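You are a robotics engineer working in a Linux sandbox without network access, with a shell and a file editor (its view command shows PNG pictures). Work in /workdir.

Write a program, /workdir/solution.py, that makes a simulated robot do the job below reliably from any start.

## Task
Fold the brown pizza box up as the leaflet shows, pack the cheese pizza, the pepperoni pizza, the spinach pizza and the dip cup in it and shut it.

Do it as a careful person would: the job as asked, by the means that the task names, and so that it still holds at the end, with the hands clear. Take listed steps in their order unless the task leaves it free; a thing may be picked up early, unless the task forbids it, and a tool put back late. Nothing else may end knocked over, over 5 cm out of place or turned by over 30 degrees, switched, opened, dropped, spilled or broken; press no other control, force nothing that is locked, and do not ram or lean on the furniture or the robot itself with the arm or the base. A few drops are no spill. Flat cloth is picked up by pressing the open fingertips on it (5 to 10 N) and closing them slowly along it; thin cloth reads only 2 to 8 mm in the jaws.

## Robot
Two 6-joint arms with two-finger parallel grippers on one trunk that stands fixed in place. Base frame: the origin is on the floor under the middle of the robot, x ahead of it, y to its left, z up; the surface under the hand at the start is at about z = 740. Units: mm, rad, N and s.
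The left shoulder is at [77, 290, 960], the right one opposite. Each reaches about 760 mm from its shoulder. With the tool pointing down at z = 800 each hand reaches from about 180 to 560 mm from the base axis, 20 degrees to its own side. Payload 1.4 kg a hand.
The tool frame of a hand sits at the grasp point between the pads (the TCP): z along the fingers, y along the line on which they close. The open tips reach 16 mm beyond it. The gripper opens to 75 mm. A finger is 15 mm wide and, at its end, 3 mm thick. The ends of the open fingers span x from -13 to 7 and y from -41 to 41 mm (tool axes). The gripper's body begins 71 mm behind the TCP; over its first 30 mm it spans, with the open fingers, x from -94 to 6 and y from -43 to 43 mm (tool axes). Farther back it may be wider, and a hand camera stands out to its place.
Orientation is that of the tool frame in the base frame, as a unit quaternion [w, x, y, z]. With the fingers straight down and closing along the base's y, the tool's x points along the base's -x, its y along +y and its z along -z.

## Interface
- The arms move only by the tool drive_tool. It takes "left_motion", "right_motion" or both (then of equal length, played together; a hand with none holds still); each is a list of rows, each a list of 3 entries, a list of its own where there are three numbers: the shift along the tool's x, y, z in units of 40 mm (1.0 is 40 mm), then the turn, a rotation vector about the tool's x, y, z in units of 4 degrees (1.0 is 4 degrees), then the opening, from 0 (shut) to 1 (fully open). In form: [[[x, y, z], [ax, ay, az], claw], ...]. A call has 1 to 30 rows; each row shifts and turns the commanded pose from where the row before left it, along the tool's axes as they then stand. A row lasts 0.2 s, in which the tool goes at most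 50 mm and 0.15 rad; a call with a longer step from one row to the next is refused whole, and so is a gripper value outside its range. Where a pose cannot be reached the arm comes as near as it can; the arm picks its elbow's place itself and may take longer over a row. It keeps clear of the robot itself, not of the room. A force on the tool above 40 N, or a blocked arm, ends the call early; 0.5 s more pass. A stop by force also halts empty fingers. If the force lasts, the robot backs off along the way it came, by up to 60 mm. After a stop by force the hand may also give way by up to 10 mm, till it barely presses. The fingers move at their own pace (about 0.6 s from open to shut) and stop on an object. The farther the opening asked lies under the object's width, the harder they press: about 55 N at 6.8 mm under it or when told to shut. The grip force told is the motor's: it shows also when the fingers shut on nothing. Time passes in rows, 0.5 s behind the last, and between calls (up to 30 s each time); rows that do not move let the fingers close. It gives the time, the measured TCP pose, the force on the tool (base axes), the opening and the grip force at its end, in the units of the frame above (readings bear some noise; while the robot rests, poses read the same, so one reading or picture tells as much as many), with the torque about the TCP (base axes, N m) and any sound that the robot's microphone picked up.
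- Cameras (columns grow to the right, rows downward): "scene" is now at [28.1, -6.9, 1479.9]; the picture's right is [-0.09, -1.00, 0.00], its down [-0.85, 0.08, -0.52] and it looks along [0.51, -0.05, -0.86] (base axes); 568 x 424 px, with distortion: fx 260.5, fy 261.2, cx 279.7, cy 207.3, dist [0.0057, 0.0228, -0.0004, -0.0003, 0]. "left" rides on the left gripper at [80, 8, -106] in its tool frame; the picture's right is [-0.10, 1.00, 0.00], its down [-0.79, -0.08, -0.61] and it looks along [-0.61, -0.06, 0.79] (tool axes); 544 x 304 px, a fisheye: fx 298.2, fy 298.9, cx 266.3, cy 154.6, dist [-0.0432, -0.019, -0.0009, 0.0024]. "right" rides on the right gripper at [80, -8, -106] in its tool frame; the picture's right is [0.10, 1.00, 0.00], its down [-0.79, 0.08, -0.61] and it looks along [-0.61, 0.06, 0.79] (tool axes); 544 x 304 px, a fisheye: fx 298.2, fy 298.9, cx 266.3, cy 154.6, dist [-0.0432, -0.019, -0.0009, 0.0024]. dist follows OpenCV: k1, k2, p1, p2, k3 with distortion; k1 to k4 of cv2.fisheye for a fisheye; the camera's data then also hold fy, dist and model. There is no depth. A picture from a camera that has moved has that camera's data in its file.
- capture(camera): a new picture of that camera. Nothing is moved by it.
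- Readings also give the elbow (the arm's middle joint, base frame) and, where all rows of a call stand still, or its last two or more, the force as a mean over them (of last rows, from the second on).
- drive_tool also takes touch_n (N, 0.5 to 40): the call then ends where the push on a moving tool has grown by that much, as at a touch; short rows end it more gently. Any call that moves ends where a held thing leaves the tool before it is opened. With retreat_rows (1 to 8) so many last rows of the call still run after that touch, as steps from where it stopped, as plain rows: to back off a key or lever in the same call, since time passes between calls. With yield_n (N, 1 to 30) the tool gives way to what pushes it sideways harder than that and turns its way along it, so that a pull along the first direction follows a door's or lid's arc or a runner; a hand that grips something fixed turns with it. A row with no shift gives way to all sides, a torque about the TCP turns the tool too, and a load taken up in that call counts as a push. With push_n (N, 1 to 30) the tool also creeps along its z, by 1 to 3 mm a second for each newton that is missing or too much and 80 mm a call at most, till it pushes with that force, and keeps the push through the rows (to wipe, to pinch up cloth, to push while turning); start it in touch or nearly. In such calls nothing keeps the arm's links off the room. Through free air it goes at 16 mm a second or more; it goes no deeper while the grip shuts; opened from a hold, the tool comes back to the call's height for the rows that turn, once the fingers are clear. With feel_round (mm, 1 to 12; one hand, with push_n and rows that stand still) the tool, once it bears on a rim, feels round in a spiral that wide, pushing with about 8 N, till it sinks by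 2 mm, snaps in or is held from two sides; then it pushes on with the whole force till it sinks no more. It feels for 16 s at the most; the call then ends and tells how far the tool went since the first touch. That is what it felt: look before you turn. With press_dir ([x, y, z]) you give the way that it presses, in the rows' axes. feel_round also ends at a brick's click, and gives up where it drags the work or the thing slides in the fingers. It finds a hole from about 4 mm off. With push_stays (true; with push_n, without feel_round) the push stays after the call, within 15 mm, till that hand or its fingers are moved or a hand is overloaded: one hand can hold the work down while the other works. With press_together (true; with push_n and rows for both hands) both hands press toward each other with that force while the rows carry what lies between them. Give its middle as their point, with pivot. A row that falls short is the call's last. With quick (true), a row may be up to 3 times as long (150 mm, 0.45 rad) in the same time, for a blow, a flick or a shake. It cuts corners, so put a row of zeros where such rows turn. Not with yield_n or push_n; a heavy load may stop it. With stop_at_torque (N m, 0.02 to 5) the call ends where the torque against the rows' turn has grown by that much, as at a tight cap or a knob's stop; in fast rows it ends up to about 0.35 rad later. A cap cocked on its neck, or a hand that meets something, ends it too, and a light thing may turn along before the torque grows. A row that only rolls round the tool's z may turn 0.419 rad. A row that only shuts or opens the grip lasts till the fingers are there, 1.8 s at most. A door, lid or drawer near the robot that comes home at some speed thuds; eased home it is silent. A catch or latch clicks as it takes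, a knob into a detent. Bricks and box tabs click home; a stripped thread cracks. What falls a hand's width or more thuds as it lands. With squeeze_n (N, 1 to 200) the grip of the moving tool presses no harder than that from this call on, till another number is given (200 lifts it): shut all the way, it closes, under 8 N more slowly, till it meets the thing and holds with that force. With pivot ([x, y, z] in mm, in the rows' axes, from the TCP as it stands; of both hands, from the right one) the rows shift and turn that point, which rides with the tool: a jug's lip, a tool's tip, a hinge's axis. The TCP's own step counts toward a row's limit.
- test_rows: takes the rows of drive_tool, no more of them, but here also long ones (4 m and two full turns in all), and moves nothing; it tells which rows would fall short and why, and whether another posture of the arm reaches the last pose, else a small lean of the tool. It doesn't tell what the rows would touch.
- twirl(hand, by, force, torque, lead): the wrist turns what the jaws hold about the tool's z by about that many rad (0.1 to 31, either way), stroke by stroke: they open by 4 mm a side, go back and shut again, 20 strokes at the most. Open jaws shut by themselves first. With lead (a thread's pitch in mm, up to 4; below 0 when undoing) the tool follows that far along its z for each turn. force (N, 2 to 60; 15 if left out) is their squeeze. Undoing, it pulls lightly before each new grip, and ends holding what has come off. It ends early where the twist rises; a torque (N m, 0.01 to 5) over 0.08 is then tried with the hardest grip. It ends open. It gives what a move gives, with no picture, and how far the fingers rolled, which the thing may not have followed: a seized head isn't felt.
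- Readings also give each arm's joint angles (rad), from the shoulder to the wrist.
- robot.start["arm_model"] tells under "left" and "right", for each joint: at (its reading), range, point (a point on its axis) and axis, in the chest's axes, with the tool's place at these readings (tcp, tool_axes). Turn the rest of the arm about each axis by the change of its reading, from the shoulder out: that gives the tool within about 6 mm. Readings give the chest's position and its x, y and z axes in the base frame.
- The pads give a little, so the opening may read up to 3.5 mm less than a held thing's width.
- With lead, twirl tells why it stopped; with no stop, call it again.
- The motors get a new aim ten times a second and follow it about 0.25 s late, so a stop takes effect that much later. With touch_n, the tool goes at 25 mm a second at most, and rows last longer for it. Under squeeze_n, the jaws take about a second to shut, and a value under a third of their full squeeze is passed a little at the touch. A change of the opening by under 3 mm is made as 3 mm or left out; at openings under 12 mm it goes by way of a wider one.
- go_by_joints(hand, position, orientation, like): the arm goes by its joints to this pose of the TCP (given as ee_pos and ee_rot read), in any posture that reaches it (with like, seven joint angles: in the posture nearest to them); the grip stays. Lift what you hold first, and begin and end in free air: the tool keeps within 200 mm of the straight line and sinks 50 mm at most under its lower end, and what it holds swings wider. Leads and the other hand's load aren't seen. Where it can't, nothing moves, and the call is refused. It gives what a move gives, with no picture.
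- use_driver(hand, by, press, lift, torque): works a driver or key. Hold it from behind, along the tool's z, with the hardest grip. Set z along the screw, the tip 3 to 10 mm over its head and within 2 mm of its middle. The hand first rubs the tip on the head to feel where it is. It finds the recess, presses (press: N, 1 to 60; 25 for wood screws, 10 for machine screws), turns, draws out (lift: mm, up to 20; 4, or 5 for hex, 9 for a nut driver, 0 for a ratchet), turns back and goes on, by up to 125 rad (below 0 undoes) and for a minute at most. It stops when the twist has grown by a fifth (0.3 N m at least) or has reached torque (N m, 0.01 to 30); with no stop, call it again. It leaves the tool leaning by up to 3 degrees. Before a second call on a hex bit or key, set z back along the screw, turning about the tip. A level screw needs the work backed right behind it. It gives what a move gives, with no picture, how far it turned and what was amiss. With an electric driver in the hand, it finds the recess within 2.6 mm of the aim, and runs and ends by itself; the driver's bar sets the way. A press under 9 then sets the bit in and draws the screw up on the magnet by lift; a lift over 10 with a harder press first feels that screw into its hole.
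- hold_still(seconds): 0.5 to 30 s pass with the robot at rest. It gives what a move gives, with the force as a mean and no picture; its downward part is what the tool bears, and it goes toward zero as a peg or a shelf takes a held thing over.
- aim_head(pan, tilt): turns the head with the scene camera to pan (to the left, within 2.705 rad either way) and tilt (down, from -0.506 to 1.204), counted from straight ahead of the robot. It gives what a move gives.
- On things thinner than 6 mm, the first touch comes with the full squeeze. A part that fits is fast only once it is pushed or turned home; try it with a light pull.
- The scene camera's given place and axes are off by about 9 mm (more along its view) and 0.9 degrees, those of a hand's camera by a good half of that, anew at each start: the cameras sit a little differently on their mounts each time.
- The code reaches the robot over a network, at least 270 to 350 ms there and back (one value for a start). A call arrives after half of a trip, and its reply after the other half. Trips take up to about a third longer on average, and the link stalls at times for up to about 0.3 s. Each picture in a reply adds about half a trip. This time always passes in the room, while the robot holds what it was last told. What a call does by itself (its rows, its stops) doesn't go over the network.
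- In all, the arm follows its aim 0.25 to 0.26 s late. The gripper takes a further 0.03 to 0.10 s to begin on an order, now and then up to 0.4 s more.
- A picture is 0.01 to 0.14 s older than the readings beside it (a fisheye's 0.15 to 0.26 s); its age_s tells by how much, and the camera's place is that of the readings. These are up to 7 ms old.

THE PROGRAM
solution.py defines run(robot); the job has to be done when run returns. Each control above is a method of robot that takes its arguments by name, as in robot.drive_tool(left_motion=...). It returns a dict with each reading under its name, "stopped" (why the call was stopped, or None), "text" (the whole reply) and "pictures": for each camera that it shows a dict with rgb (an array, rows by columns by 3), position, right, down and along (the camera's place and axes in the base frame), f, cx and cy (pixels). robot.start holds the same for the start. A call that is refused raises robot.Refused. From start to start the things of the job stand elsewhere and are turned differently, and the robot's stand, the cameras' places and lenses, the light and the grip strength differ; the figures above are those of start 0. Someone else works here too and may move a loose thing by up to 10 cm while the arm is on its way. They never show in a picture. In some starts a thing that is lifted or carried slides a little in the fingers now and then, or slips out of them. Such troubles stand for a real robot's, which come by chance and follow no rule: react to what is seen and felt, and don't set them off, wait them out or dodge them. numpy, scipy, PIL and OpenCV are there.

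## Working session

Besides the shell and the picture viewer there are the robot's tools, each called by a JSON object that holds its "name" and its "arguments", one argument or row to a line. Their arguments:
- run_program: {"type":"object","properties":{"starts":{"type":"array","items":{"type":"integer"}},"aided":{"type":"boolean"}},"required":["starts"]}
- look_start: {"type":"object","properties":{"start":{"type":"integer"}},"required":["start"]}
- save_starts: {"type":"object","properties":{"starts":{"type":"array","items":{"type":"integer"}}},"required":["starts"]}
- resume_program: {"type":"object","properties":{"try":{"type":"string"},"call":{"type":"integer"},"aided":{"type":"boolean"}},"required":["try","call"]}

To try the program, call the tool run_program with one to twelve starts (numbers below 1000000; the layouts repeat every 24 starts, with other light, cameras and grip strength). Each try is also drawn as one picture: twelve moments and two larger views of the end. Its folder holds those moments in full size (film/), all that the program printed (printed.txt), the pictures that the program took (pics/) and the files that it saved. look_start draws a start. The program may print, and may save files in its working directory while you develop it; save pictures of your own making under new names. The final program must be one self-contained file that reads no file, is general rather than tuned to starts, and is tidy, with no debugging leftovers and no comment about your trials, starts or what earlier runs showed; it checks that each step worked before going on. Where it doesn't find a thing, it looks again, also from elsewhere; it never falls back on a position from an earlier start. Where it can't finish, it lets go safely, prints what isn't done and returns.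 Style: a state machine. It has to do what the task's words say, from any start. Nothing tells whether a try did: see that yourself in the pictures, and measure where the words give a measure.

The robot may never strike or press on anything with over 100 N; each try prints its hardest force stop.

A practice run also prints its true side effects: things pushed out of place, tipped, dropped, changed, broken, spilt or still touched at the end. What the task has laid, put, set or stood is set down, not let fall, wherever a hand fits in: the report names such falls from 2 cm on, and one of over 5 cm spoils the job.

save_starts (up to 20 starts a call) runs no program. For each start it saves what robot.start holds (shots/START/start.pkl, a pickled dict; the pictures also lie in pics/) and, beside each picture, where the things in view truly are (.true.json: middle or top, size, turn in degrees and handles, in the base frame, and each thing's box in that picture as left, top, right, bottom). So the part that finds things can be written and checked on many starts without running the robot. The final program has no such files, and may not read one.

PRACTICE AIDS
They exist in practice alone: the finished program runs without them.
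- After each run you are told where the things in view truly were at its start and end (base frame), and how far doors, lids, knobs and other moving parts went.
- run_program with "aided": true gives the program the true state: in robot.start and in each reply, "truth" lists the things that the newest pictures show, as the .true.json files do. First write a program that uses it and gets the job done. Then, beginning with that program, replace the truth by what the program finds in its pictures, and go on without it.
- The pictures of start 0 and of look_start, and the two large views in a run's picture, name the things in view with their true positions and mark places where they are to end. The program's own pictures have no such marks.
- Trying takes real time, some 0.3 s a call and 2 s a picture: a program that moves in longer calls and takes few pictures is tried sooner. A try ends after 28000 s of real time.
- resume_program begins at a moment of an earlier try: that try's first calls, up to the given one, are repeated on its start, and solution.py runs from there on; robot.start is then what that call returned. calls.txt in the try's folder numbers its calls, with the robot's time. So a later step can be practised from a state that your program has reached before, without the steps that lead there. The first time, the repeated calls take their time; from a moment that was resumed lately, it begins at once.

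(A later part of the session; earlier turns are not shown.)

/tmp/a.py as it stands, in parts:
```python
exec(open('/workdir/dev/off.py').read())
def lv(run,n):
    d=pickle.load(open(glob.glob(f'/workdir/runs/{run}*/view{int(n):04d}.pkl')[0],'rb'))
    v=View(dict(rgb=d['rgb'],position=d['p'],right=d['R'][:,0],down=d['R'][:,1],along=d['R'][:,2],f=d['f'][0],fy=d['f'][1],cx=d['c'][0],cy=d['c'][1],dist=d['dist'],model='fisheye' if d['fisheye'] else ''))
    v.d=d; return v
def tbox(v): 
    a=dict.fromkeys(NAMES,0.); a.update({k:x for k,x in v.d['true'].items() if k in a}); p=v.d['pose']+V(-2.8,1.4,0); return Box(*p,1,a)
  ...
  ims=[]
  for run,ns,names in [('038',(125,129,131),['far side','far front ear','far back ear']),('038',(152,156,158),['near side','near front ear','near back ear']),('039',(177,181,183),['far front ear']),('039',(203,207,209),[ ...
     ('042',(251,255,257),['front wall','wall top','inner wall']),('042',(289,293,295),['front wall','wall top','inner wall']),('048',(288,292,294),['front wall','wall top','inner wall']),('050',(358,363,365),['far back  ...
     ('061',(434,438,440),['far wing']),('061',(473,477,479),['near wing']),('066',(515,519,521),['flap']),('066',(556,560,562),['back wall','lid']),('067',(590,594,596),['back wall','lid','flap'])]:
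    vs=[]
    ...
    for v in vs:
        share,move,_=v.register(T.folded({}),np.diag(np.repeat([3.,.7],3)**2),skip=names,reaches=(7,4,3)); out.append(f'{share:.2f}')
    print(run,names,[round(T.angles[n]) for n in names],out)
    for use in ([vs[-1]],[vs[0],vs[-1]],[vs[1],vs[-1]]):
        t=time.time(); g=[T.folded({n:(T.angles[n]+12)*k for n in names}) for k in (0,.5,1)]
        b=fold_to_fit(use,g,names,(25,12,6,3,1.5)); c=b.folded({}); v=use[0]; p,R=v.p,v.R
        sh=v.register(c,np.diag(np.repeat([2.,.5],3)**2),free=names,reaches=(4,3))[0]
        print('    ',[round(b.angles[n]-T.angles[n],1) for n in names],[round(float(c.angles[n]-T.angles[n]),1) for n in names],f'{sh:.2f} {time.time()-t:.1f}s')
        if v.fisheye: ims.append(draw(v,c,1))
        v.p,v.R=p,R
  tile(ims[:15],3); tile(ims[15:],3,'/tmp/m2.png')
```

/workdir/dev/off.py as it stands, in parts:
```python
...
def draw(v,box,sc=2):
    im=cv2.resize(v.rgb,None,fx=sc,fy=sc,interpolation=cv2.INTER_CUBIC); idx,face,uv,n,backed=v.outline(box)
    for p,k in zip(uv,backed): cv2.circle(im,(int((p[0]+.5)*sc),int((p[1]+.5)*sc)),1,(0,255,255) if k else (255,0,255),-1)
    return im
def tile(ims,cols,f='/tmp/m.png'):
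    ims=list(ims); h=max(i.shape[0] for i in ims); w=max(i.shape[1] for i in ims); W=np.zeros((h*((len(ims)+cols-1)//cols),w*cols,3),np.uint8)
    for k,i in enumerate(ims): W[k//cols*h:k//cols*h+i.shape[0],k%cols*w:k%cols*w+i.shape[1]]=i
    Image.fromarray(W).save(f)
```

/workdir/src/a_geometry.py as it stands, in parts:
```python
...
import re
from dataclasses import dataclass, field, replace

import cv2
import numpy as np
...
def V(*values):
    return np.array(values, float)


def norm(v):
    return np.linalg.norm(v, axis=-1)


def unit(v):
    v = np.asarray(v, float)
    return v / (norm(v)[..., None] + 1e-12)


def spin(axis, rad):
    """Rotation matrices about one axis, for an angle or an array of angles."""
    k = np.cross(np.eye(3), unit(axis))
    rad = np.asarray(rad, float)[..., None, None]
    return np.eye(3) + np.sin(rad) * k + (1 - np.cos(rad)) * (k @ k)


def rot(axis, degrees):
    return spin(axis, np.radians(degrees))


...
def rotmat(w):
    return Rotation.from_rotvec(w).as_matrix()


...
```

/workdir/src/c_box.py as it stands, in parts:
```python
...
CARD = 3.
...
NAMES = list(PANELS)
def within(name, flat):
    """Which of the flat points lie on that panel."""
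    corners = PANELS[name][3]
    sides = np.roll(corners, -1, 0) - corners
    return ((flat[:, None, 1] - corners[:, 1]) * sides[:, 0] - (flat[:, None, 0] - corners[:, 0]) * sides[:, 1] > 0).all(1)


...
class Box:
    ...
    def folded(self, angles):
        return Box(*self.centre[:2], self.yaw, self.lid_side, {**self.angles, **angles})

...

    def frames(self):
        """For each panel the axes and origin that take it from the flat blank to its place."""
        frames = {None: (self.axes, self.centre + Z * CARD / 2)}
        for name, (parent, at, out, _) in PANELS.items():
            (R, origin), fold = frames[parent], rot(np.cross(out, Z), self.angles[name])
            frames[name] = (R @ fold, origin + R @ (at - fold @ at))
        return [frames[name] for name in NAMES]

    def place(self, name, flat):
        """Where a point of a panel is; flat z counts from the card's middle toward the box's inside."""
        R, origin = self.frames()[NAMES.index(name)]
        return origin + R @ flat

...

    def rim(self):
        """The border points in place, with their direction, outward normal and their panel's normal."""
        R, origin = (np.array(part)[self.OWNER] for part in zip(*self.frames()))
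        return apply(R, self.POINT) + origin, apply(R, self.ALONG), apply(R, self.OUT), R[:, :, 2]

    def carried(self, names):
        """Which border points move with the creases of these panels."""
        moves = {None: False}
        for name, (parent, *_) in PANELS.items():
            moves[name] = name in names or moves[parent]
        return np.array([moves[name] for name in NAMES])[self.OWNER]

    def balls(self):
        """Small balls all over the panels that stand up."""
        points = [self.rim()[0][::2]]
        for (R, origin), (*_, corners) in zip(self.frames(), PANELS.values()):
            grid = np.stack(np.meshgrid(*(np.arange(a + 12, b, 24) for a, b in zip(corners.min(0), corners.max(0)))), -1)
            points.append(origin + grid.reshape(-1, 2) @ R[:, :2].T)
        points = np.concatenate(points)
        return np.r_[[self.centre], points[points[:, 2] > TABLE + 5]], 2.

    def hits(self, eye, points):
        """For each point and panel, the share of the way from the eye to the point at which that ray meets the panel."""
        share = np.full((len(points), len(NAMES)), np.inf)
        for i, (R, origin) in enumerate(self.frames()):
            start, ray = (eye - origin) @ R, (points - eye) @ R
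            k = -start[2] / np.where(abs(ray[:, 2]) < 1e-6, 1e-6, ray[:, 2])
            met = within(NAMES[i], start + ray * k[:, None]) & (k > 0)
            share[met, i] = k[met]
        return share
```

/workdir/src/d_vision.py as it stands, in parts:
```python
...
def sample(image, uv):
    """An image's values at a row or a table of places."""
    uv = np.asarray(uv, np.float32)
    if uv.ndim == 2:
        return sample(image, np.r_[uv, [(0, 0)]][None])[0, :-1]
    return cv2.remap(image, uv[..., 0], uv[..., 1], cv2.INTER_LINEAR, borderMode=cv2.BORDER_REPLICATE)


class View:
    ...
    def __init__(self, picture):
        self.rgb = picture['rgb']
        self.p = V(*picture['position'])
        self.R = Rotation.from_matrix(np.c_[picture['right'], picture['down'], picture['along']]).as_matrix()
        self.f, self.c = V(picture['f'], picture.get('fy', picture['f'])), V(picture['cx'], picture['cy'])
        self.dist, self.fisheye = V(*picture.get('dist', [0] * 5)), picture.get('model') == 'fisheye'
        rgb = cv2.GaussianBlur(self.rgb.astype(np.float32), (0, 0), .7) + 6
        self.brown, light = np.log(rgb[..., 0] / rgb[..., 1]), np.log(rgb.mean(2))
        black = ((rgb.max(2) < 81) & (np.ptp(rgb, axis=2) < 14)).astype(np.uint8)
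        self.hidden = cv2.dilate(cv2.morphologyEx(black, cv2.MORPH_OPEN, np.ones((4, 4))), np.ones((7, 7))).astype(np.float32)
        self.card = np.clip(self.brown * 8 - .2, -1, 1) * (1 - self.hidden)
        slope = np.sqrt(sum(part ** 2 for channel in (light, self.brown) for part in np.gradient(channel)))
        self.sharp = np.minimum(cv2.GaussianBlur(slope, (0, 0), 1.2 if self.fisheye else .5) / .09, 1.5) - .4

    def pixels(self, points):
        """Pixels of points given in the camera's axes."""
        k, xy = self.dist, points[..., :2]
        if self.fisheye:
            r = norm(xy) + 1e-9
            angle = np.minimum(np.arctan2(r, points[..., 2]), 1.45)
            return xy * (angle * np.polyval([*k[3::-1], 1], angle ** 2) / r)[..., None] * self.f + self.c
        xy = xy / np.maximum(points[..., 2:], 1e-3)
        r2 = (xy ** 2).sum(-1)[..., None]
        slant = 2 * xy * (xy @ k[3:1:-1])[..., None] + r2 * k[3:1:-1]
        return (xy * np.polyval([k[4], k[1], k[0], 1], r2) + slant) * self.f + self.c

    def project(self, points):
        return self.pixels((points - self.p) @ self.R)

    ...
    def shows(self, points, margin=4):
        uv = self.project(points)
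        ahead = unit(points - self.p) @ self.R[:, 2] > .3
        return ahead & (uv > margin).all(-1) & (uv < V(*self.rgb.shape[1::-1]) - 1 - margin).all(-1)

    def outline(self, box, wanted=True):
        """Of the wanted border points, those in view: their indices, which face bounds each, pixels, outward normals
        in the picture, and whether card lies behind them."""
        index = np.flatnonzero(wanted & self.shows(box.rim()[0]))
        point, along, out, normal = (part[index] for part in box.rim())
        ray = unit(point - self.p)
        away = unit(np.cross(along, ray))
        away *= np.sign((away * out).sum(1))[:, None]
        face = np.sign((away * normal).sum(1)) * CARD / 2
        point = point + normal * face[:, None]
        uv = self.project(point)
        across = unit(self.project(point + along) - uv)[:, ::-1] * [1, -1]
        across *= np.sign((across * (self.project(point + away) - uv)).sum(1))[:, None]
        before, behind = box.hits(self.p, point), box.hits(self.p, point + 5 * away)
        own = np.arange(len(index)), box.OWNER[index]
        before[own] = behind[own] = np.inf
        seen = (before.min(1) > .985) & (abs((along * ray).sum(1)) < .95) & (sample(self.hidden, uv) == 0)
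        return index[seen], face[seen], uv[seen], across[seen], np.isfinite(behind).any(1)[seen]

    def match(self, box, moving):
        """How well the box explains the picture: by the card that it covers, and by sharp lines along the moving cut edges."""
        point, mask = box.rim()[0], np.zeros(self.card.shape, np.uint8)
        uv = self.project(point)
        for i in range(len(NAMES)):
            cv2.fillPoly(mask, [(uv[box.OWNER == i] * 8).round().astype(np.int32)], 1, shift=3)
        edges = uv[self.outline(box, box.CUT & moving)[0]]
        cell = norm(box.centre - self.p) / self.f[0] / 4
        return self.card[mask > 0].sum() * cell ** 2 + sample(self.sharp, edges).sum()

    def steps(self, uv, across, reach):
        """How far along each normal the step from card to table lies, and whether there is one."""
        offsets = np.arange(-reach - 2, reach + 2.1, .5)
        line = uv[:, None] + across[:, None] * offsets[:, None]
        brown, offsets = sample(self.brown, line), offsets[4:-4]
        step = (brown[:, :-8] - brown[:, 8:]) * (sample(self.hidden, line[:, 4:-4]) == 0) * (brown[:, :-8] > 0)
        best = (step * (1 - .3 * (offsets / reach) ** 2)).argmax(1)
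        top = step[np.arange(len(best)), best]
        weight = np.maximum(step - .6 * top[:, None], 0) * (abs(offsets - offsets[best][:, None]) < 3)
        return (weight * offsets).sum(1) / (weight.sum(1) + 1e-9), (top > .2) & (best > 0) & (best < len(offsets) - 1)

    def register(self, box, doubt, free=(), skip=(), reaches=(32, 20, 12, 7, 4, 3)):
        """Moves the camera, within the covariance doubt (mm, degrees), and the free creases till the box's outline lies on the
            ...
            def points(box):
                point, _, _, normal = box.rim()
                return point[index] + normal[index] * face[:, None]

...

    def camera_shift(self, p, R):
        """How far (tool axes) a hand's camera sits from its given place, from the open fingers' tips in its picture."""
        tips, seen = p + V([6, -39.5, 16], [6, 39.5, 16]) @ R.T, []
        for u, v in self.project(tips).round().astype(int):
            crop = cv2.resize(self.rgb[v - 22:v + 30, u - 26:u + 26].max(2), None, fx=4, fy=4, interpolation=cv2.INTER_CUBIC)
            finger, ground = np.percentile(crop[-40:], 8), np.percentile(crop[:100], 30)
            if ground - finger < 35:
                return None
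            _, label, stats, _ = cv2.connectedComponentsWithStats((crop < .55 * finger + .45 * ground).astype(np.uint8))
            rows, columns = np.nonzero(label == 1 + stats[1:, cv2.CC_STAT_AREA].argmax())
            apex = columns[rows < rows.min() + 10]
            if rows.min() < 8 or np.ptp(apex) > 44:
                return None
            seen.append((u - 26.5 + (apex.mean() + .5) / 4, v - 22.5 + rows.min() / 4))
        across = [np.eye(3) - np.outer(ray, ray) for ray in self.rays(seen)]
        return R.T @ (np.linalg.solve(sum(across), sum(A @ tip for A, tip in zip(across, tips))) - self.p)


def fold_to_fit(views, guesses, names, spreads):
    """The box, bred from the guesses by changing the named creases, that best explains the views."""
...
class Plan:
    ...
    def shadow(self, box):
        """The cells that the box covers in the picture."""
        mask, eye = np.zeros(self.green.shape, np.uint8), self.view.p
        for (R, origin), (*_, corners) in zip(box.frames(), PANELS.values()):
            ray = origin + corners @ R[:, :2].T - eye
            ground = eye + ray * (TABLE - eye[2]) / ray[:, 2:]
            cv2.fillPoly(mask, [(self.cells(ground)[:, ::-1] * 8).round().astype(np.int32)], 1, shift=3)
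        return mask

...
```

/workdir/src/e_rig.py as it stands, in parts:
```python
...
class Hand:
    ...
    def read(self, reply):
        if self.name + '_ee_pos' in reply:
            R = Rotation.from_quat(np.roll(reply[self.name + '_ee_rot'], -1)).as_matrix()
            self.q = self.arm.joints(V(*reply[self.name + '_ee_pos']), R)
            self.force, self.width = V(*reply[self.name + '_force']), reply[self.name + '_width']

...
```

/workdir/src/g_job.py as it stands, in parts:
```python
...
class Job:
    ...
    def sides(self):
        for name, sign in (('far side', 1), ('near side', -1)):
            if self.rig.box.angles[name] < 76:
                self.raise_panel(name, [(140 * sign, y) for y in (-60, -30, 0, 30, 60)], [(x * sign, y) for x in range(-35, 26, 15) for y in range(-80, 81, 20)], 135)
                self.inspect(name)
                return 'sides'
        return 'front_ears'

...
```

View /tmp/m.png

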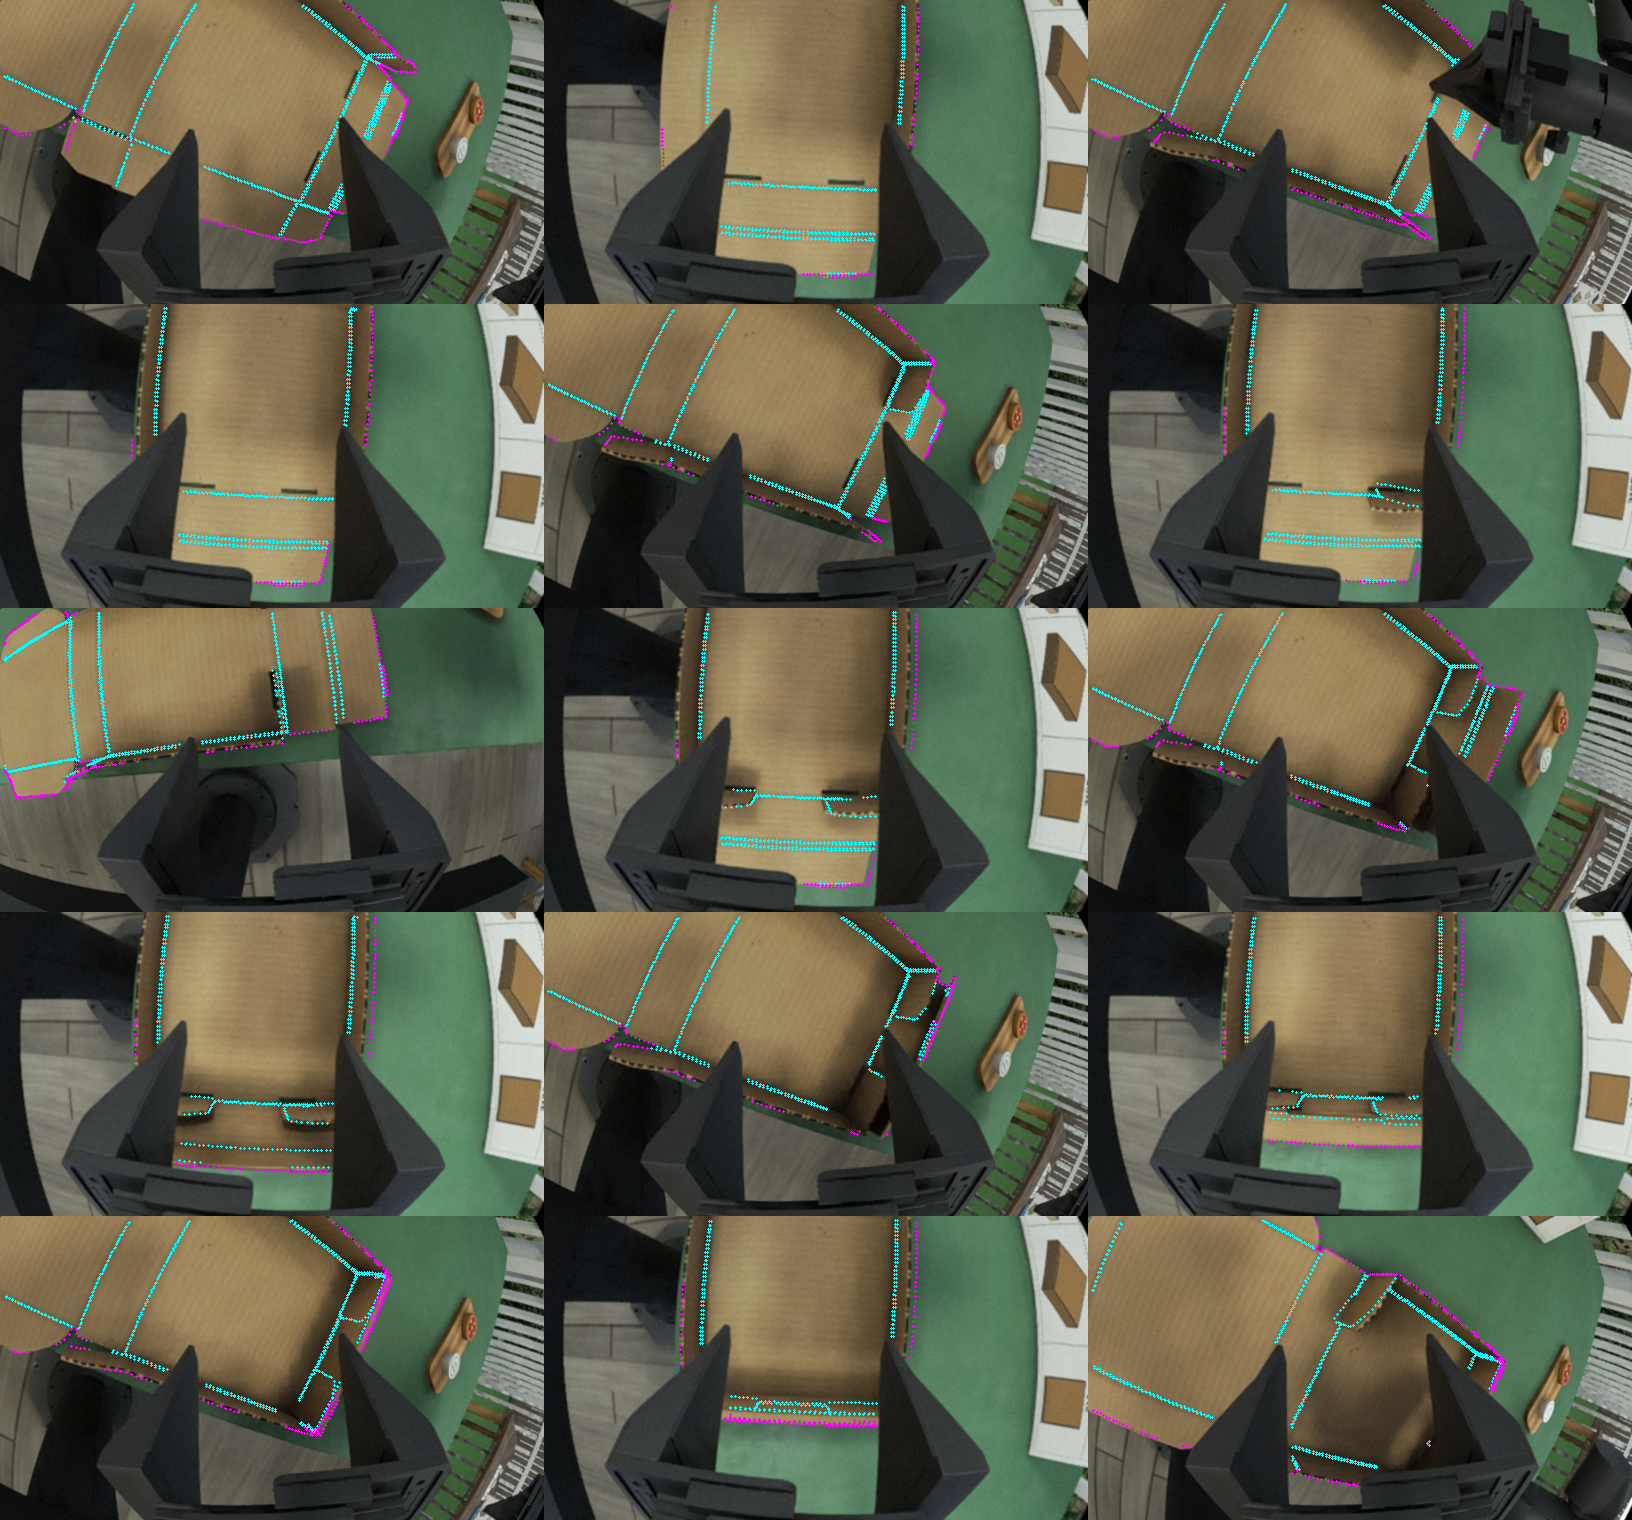

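```bash
cd /workdir; cat > /tmp/b.py <<'P'
__name__='x'; exec(open('/tmp/a.py').read())
ims=[]
for run,n,names in [('039',181,['far front ear']),('061',438,['far wing']),('050',389,['near back ear']),('050',358,['far back ear'])]:
    v=lv(run,n); T=tbox(v); print(v.p-T.centre, v.d['pose'], v.d['box']['centre'], v.d['box']['yaw'])
    share,move,_=v.register(T.folded({}),np.diag(np.repeat([3.,.7],3)**2),skip=names,reaches=(7,4,3)); print(share,move)
    idx,face,uv,ac,backed=v.outline(T); o,f=v.steps(uv,ac,7)
    im=cv2.resize(v.rgb,None,fx=1.5,fy=1.5,interpolation=cv2.INTER_CUBIC); im[cv2.resize(v.hidden,None,fx=1.5,fy=1.5)>0,2]=120
    for p,a,oo,ff,k in zip(uv,ac,o,f,backed):
        if k: continue
        cv2.circle(im,tuple(((p+.5)*1.5).astype(int).tolist()),1,(255,0,255),-1)
        if ff: cv2.circle(im,tuple(((p+a*oo+.5)*1.5).astype(int).tolist()),1,(255,255,0),-1)
    ims.append(im)
tile(ims,2)
P
python3 /tmp/b.py
```

```text
[ -0.6 -11.9 276.3] [400. -87.   2.] [396.2 -85.5 740. ] 2.0056049196404557
0.34615384615384615 [ 0.8  0.5 -0.6  0.2 -0.3  0. ]
[ -0.6 -10.  274.6] [399. -89.   1.] [394.2 -87.6 740. ] 2.0060930207910936
0.5460526315789473 [-0.3  2.1 -0.6  0.6 -0.1 -0.1]
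[  3.4 -12.8 275.2] [397. -89.   2.] [396.5 -88.9 740. ] 1.9674910623295963
0.5037593984962406 [ 0.4  1.7 -0.7  0.3 -0.1 -0. ]
[ 17.1 213.  253.2] [399. -90.   2.] [396.2 -88.6 740. ] 1.994105562089
0.6012269938650306 [-1.2 -1.2 -0.5 -0.4  0.5  0.1]
```

View /tmp/m.png

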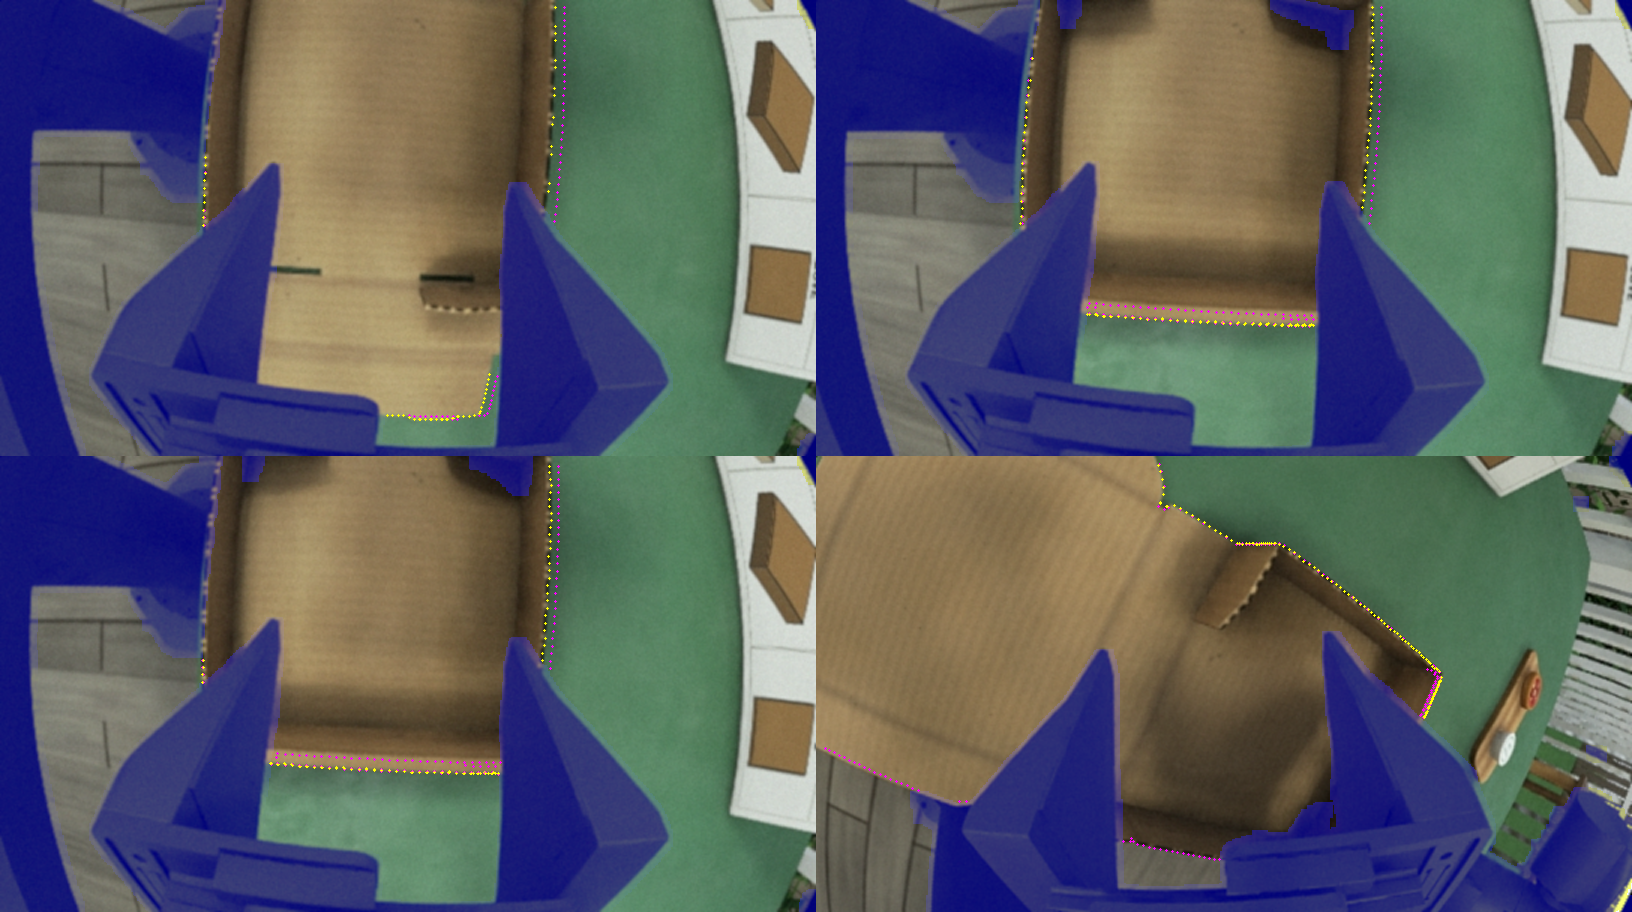

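```bash
cd /workdir; python3 - <<'P'
f='src/d_vision.py'; s=open(f).read()
s=s.replace('''        self.brown, light = np.log(rgb[..., 0] / rgb[..., 1]), np.log(rgb.mean(2))
''','''        self.brown, light = (rgb[..., 0] - rgb[..., 1]) / cv2.GaussianBlur(rgb[..., :2].mean(2), (0, 0), 4), np.log(rgb.mean(2))
''')
s=s.replace('''        brown, offsets = sample(self.brown, line), offsets[4:-4]
''','''        brown = np.mean([sample(self.brown, line + along * (across[:, None, ::-1] * [1, -1])) for along in (-2.5, 0, 2.5)], 0)
        offsets = offsets[4:-4]
''')
s=s.replace("(top > .2)","(top > .13)")
s=s.replace('''        before, behind = box.hits(self.p, point), box.hits(self.p, point + 5 * away)
''','''        before, behind = box.hits(self.p, point), np.minimum(*(box.hits(self.p, point + off * away) for off in (1.5, 5)))
''')
open(f,'w').write(s)
P
python3 /tmp/b.py; python3 /tmp/a.py 2>&1 | sed 's/np.float64//g' > /tmp/o.txt; python3 /tmp/b.py >/dev/null; cat /tmp/o.txt
```

```text
[ -0.6 -11.9 276.3] [400. -87.   2.] [396.2 -85.5 740. ] 2.0056049196404557
0.36764705882352944 [ 0.9  0.5 -0.6  0.2 -0.3 -0. ]
[ -0.6 -10.  274.6] [399. -89.   1.] [394.2 -87.6 740. ] 2.0060930207910936
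0.7256637168141593 [-0.3  2.  -0.6  0.6 -0.1 -0.1]
[  3.4 -12.8 275.2] [397. -89.   2.] [396.5 -88.9 740. ] 1.9674910623295963
0.6947368421052632 [ 0.4  1.6 -0.7  0.3 -0.1  0. ]
[ 17.1 213.  253.2] [399. -90.   2.] [396.2 -88.6 740. ] 1.994105562089
0.6950354609929078 [-1.1 -1.  -1.1 -0.4  0.5 -0. ]
038 ['far side', 'far front ear', 'far back ear'] [88, -15, -15] ['0.49', '0.48', '0.90']
     [(3.8), (7.9), (0.6)] [2.4, -3.1, -3.7] 0.90 2.7s
     [(-0.1), (0.3), (6.7)] [-0.5, -1.0, 6.7] 0.64 5.3s
     [(6.8), (-3.8), (28.7)] [9.0, -3.8, 28.7] 0.72 5.4s
038 ['near side', 'near front ear', 'near back ear'] [87, -13, -13] ['0.79', '1.00', '0.91']
     [(0.5), (2.1), (5.5)] [3.4, 0.8, 1.5] 0.93 2.7s
     [(-0.3), (-2.2), (2.4)] [0.8, -0.7, 0.5] 0.84 5.4s
     [(3.4), (1.6), (0.8)] [5.5, 1.6, 0.8] 1.00 5.4s
039 ['far front ear'] [86] ['0.79', '0.37', '0.93']
     [(1.6)] [3.0] 0.93 1.2s
     [(0.3)] [0.8] 0.81 2.2s
     [(12.3)] [12.3] 0.37 2.2s
039 ['near front ear'] [90] ['0.71', '0.29', '0.93']
     [(2.2)] [2.2] 0.93 1.2s
     [(1.3)] [2.0] 0.73 2.4s
     [(1.1)] [1.1] 0.29 2.2s
042 ['front wall', 'wall top', 'inner wall'] [52, 47, 2] ['0.81', '0.25', '0.92']
     [(3.3), (-28.4), (26.4)] [1.6, -21.9, 19.7] 0.91 2.7s
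     [(5.2), (10.8), (-25.0)] [-2.7, 10.8, -16.7] 0.87 5.2s
     [(1.2), (21.5), (-28.5)] [-6.6, 25.9, -20.0] 0.59 5.2s
042 ['front wall', 'wall top', 'inner wall'] [52, 57, 33] ['0.86', '0.21', '0.93']
     [(0.9), (-4.1), (5.4)] [-5.8, 5.8, -0.2] 0.94 2.6s
     [(3.6), (-17.1), (10.0)] [-3.8, -13.9, 15.6] 0.89 5.1s
     [(0.7), (-10.0), (9.1)] [1.2, -13.2, 6.7] 0.71 5.1s
048 ['front wall', 'wall top', 'inner wall'] [90, 80, 99] ['0.88', '0.40', '0.93']
     [(5.6), (15.8), (11.0)] [-3.4, 10.9, 18.1] 0.93 2.6s
     [(-0.3), (8.6), (16.5)] [-4.5, 17.4, 16.5] 0.93 5.0s
     [(3.6), (7.3), (25.0)] [-3.0, 3.0, 24.4] 0.49 5.0s
050 ['far back ear'] [85] ['0.70', '0.73', '0.94']
     [(3.0)] [0.0] 0.94 1.1s
     [(2.5)] [-8.7] 0.73 2.1s
     [(3.0)] [3.0] 0.73 2.1s
050 ['near back ear'] [90] ['0.89', '0.69', '0.93']
     [(-91.1)] [-90.3] 0.95 1.1s
     [(1.2)] [1.2] 0.89 2.2s
     [(-91.1)] [-91.1] 0.69 2.1s
061 ['far wing'] [103] ['0.82', '0.73', '0.95']
     [(5.6)] [3.2] 0.96 1.1s
     [(2.1)] [20.0] 0.86 2.1s
     [(5.6)] [5.6] 0.73 2.0s
061 ['near wing'] [102] ['0.92', '0.73', '0.94']
     [(-0.9)] [10.9] 0.95 1.0s
     [(0.7)] [8.5] 0.95 2.0s
     [(-0.9)] [-0.9] 0.73 1.9s
066 ['flap'] [62] ['0.93', '1.00', '0.95']
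     [(-0.3)] [-5.2] 0.96 1.0s
     [(-1.4)] [0.8] 0.97 2.0s
     [(-0.3)] [-0.3] 1.00 1.9s
066 ['back wall', 'lid'] [41, 11] ['0.98', '1.00', '0.93']
     [(-1.0), (1.5)] [-4.6, 5.6] 0.96 1.9s
     [(1.4), (-1.9)] [-1.0, 1.1] 0.89 3.7s
     [(-1.0), (1.5)] [-1.0, 1.5] 1.00 3.6s
067 ['back wall', 'lid', 'flap'] [84, 69, -4] ['0.00', '0.00', '0.96']
     [(-30.7), (-14.6), (0.5)] [-32.9, -12.6, 1.4] 0.91 2.5s
     [(-20.0), (34.7), (-29.4)] [-11.8, 28.0, -25.3] 0.51 5.1s
     [(4.2), (-2.2), (18.3)] [9.1, -9.4, 33.5] 0.86 5.3s
```

View /tmp/m.png

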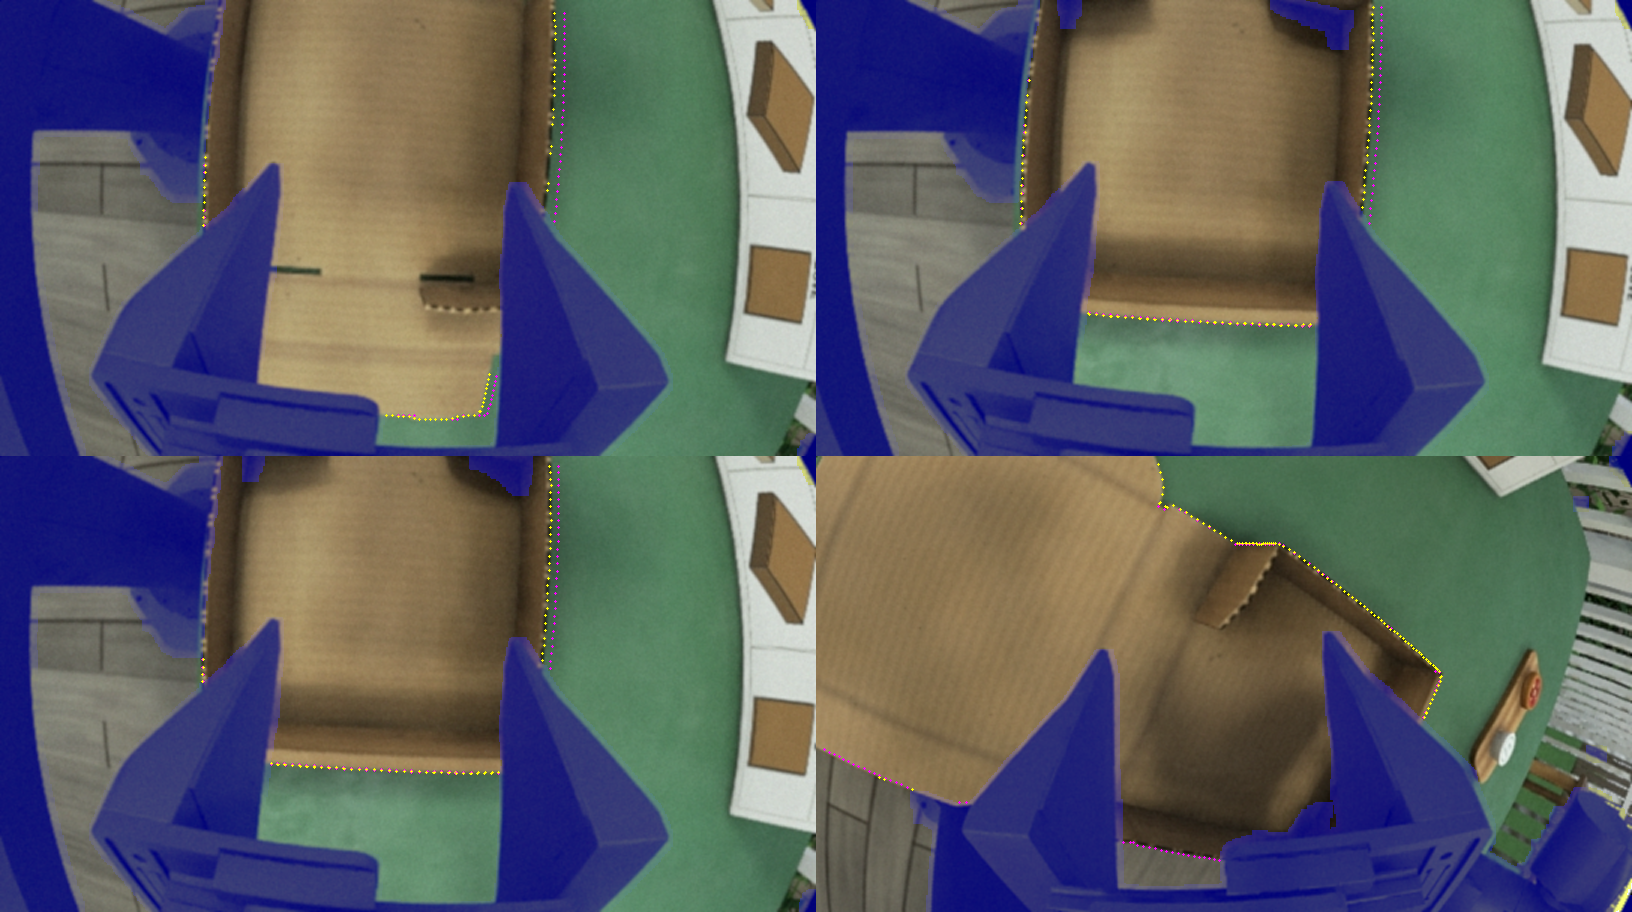

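```bash
cd /workdir; python3 - <<'P'
f='src/d_vision.py'; s=open(f).read()
a=s.index("        slope = np.sqrt(sum("); b=s.index("    def pixels(")
s=s[:a]+'''        down, right = np.gradient(light)
        self.grain = cv2.GaussianBlur(np.dstack([right ** 2, 2 * right * down, down ** 2]), (0, 0), 1.5 if self.fisheye else .7)

'''+s[b:]
a=s.index("    def outline("); b=s.index("    def camera_shift(")
s=s[:a]+'''    def outline(self, box, wanted=True):
        """Of the wanted border points, those in view: their indices, where the card's colour ends, outward normals in the picture,
        and whether card lies behind them. A cut face in view is dark, so the colour ends short of it."""
        index = np.flatnonzero(wanted & self.shows(box.rim[0]))
        point, along, out, normal = (part[index] for part in box.rim)
        ray = unit(point - self.p)
        away = unit(np.cross(along, ray))
        away *= np.sign((away * out).sum(1))[:, None]
        face = np.sign((away * normal).sum(1)) * np.where(box.CUT[index] & ((out * ray).sum(1) < 0), -.5, 1)
        point = point + normal * face[:, None] * CARD / 2
        uv = self.project(point)
        across = unit(self.project(point + along) - uv)[:, ::-1] * [1, -1]
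        across *= np.sign((across * (self.project(point + away) - uv)).sum(1))[:, None]
        before, *behind = box.hits(self.p, point + V(0, 1.5, 5)[:, None, None] * away, box.OWNER[index])
        seen = (before > .985) & (abs((along * ray).sum(1)) < .95) & (sample(self.hidden, uv) == 0)
        return index[seen], point[seen], across[seen], np.isfinite(behind).any(0)[seen]

    def match(self, box, moving):
        """How well the box explains the picture: by the card that it covers, and by the moving cut edges,
        which show as a row of flutes where they face the camera and else as a line."""
        point, _, out, _ = box.rim
        uv, mask = self.project(point), np.zeros(self.card.shape, np.uint8)
        for i in range(len(NAMES)):
            cv2.fillPoly(mask, [(uv[box.OWNER == i] * 8).round().astype(np.int32)], 1, shift=3)
        index, _, across, _ = self.outline(box, box.CUT & moving)
        fluted = (out * unit(self.p - point)).sum(1)[index, None] > .4
        u, v = np.where(fluted, across[:, ::-1] * [1, -1], across).T
        sharp = np.sqrt(abs((sample(self.grain, uv[index]) * np.c_[u * u, u * v, v * v]).sum(1)))
        cell = norm(box.centre - self.p) / self.f[0] / 4
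        return self.card[mask > 0].sum() * cell ** 2 + (np.minimum(sharp / .06, 2) - .4).sum()

    def steps(self, uv, across, reach):
        """How far along each normal the step from card to table lies, whether there is one, and whether the ground would show one."""
        offsets = np.arange(-reach - 2, reach + 2.1, .5)
        line = uv[:, None] + across[:, None] * offsets[:, None]
        brown = np.mean([sample(self.brown, line + along * (across[:, None, ::-1] * [1, -1])) for along in (-2.5, 0, 2.5)], 0)
        offsets = offsets[4:-4]
        step = (brown[:, :-8] - brown[:, 8:]) * (sample(self.hidden, line[:, 4:-4]) == 0) * (brown[:, :-8] > 0)
        best = (step * (1 - .3 * (offsets / reach) ** 2)).argmax(1)
        top = step[np.arange(len(best)), best]
        weight = np.maximum(step - .6 * top[:, None], 0) * (abs(offsets - offsets[best][:, None]) < 3)
        found = (top > .13) & (best > 0) & (best < len(offsets) - 1)
        return (weight * offsets).sum(1) / (weight.sum(1) + 1e-9), found, found | (abs(brown[:, -1]) > .13)

    def register(self, box, doubt, skip=(), reaches=(32, 20, 12, 7, 4, 3)):
        """Moves the camera, within the covariance doubt (mm, degrees), till the box's outline, but for the panels to skip,
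        lies on the picture's. Gives the share of the outline that does, the camera's move and the doubt that is left."""
        p0, R0, move, prior = self.p, self.R, np.zeros(6), np.linalg.inv(doubt)
        for reach in reaches:
            _, point, across, backed = self.outline(box, ~box.carried(skip))
            point, across = point[~backed], across[~backed]
            if len(point) < 20:
                return 0., move, doubt
            offset, found, telling = self.steps(self.project(point), across, reach)
            goal = self.project(point) + across * offset[:, None]

            def miss(p, R):
                return ((self.pixels((point - p) @ R) - goal) * across).sum(1)

            for scale in np.maximum(reach * V(.6, .3, .2, .12), .5):
                error = miss(self.p, self.R)
                J = np.c_[(*(miss(self.p + axis, self.R) - error for axis in np.eye(3)),
                           *(10 * (miss(self.p, rot(axis, .1) @ self.R) - error) for axis in np.eye(3)))]
                weight = found / (1 + (error / scale) ** 2) ** 2 / (4 * scale ** 2)
                known = J.T @ (J * weight[:, None]) + prior
                move = move - np.linalg.solve(known, J.T @ (weight * error) + prior @ move)
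                self.p, self.R = p0 + move[:3], rotmat(np.radians(move[3:])) @ R0
        return (found & (abs(error) < 1.4)).sum() / max(telling.sum(), 20), move, np.linalg.inv(known)

'''+s[b:]
s=s.replace("box.frames()","box.frames")
open(f,'w').write(s)
f='src/c_box.py'; s=open(f).read()
s=s.replace("    def frames(self):","    @cached_property\n    def frames(self):").replace("    def rim(self):","    @cached_property\n    def rim(self):").replace("self.frames()","self.frames").replace("self.rim()","self.rim")
a=s.index("    def hits(")
s=s[:a]+'''    def hits(self, eye, points, owners):
        """The share of the way from the eye to each point at which that ray first meets a panel other than the point's owner."""
        share = np.full(points.shape[:-1], np.inf)
        for i, (R, origin) in enumerate(self.frames):
            start, ray = (eye - origin) @ R, (points - eye) @ R
            k = -start[2] / np.where(abs(ray[..., 2]) < 1e-6, 1e-6, ray[..., 2])
            met = within(NAMES[i], start + ray * k[..., None]) & (k > 0) & (owners != i)
            share = np.where(met, np.minimum(share, k), share)
        return share
'''
s=s.replace('''    return ((flat[:, None, 1] - corners[:, 1]) * sides[:, 0] - (flat[:, None, 0] - corners[:, 0]) * sides[:, 1] > 0).all(1)''','''    inward = sides[:, ::-1] * [-1, 1]
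    return (flat[..., :2] @ inward.T > (corners * inward).sum(1)).all(-1)''')
open(f,'w').write(s)
f='src/a_geometry.py'; s=open(f).read()
s=s.replace("from dataclasses import dataclass, field, replace\n","from dataclasses import dataclass, field, replace\nfrom functools import cached_property\n")
s=s.replace('''    k = np.cross(np.eye(3), unit(axis))
''','''    x, y, z = unit(axis)
    k = V([0, -z, y], [z, 0, -x], [-y, x, 0])
''')
open(f,'w').write(s)
f='dev/off.py'; s=open(f).read()
s=s.replace("idx,face,uv,n,backed=v.outline(box)","idx,pt,n,backed=v.outline(box); uv=v.project(pt)")
open(f,'w').write(s)
s=open('/tmp/a.py').read()
a=s.index("        t=time.time(); g=")
s=s[:a]+'''        t=time.time(); g=[T.folded({n:(T.angles[n]+12)*k for n in names}) for k in (0,.5,1)]
        b=fold_to_fit(use,g,names,(25,12,6,3,1.5)); v=use[0]
        print('    ',[round(float(b.angles[n]-T.angles[n]),1) for n in names],f'{time.time()-t:.1f}s',end='')
        if v.fisheye: ims.append(draw(v,b,1))
    print()
  tile(ims[:15],3); tile(ims[15:],3,'/tmp/m2.png')
'''
s=s.replace("out.append(f'{share:.2f}')","out.append(f'{share:.2f}')")
open('/tmp/a.py','w').write(s)
P
python3 - <<'P'
import numpy as np
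k=np.cross(np.eye(3),[1,2,3]); print(k)
P
python3 /tmp/a.py; cp /tmp/a.py dev/angles.py
```

```text
[[ 0. -3.  2.]
 [ 3.  0. -1.]
 [-2.  1.  0.]]
038 ['far side', 'far front ear', 'far back ear'] [88, -15, -15] ['0.96', '0.75', '0.95']
     [3.5, 9.1, 3.5] 0.8s     [-0.7, 0.9, 19.5] 1.3s     [7.8, 111.4, 26.3] 1.3s
038 ['near side', 'near front ear', 'near back ear'] [87, -13, -13] ['0.97', '1.00', '0.95']
     [-3.1, 3.2, 19.1] 0.8s     [0.4, -1.6, 1.4] 1.3s     [-2.5, 111.7, 23.6] 1.3s
039 ['far front ear'] [86] ['0.85', '1.00', '0.96']
     [16.2] 0.3s     [6.2] 0.5s     [3.9] 0.5s
039 ['near front ear'] [90] ['0.79', '1.00', '0.96']
     [4.1] 0.3s     [4.0] 0.5s     [0.8] 0.5s
042 ['front wall', 'wall top', 'inner wall'] [52, 47, 2] ['0.88', '1.00', '0.96']
     [-11.6, 26.5, 84.6] 0.8s     [-0.1, -24.3, 29.6] 1.3s     [6.0, 12.8, -26.2] 1.3s
042 ['front wall', 'wall top', 'inner wall'] [52, 57, 33] ['0.87', '1.00', '0.95']
     [0.6, 6.1, 20.5] 0.8s     [3.5, 65.6, 14.1] 1.4s     [3.4, -17.4, 57.5] 1.3s
048 ['front wall', 'wall top', 'inner wall'] [90, 80, 99] ['0.89', '1.00', '0.98']
     [15.8, 12.6, 14.3] 0.8s     [4.4, 18.2, 6.9] 1.3s     [18.7, 47.2, -15.0] 1.2s
050 ['far back ear'] [85] ['0.91', '1.00', '0.96']
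     [0.9] 0.3s     [2.1] 0.5s     [21.8] 0.5s
050 ['near back ear'] [90] ['0.95', '1.00', '0.96']
     [-90.4] 0.3s     [1.4] 0.5s     [-90.4] 0.5s
061 ['far wing'] [103] ['0.97', '1.00', '0.97']
     [-138.4] 0.3s     [1.7] 0.5s     [-138.4] 0.5s
061 ['near wing'] [102] ['0.98', '1.00', '0.98']
     [-2.1] 0.3s     [0.0] 0.5s     [-2.1] 0.5s
066 ['flap'] [62] ['0.98', '1.00', '0.97']
     [-86.6] 0.3s     [-0.9] 0.5s     [-86.6] 0.5s
066 ['back wall', 'lid'] [41, 11] ['0.98', '1.00', '0.96']
     [-1.0, 1.5] 0.6s     [4.7, -6.5] 1.0s     [-1.0, 1.5] 0.9s
067 ['back wall', 'lid', 'flap'] [84, 69, -4] ['0.00', '0.00', '0.96']
     [-30.7, -14.6, 0.5] 0.8s     [0.5, 17.7, -6.0] 1.3s     [3.2, -1.6, 16.0] 1.3s
```

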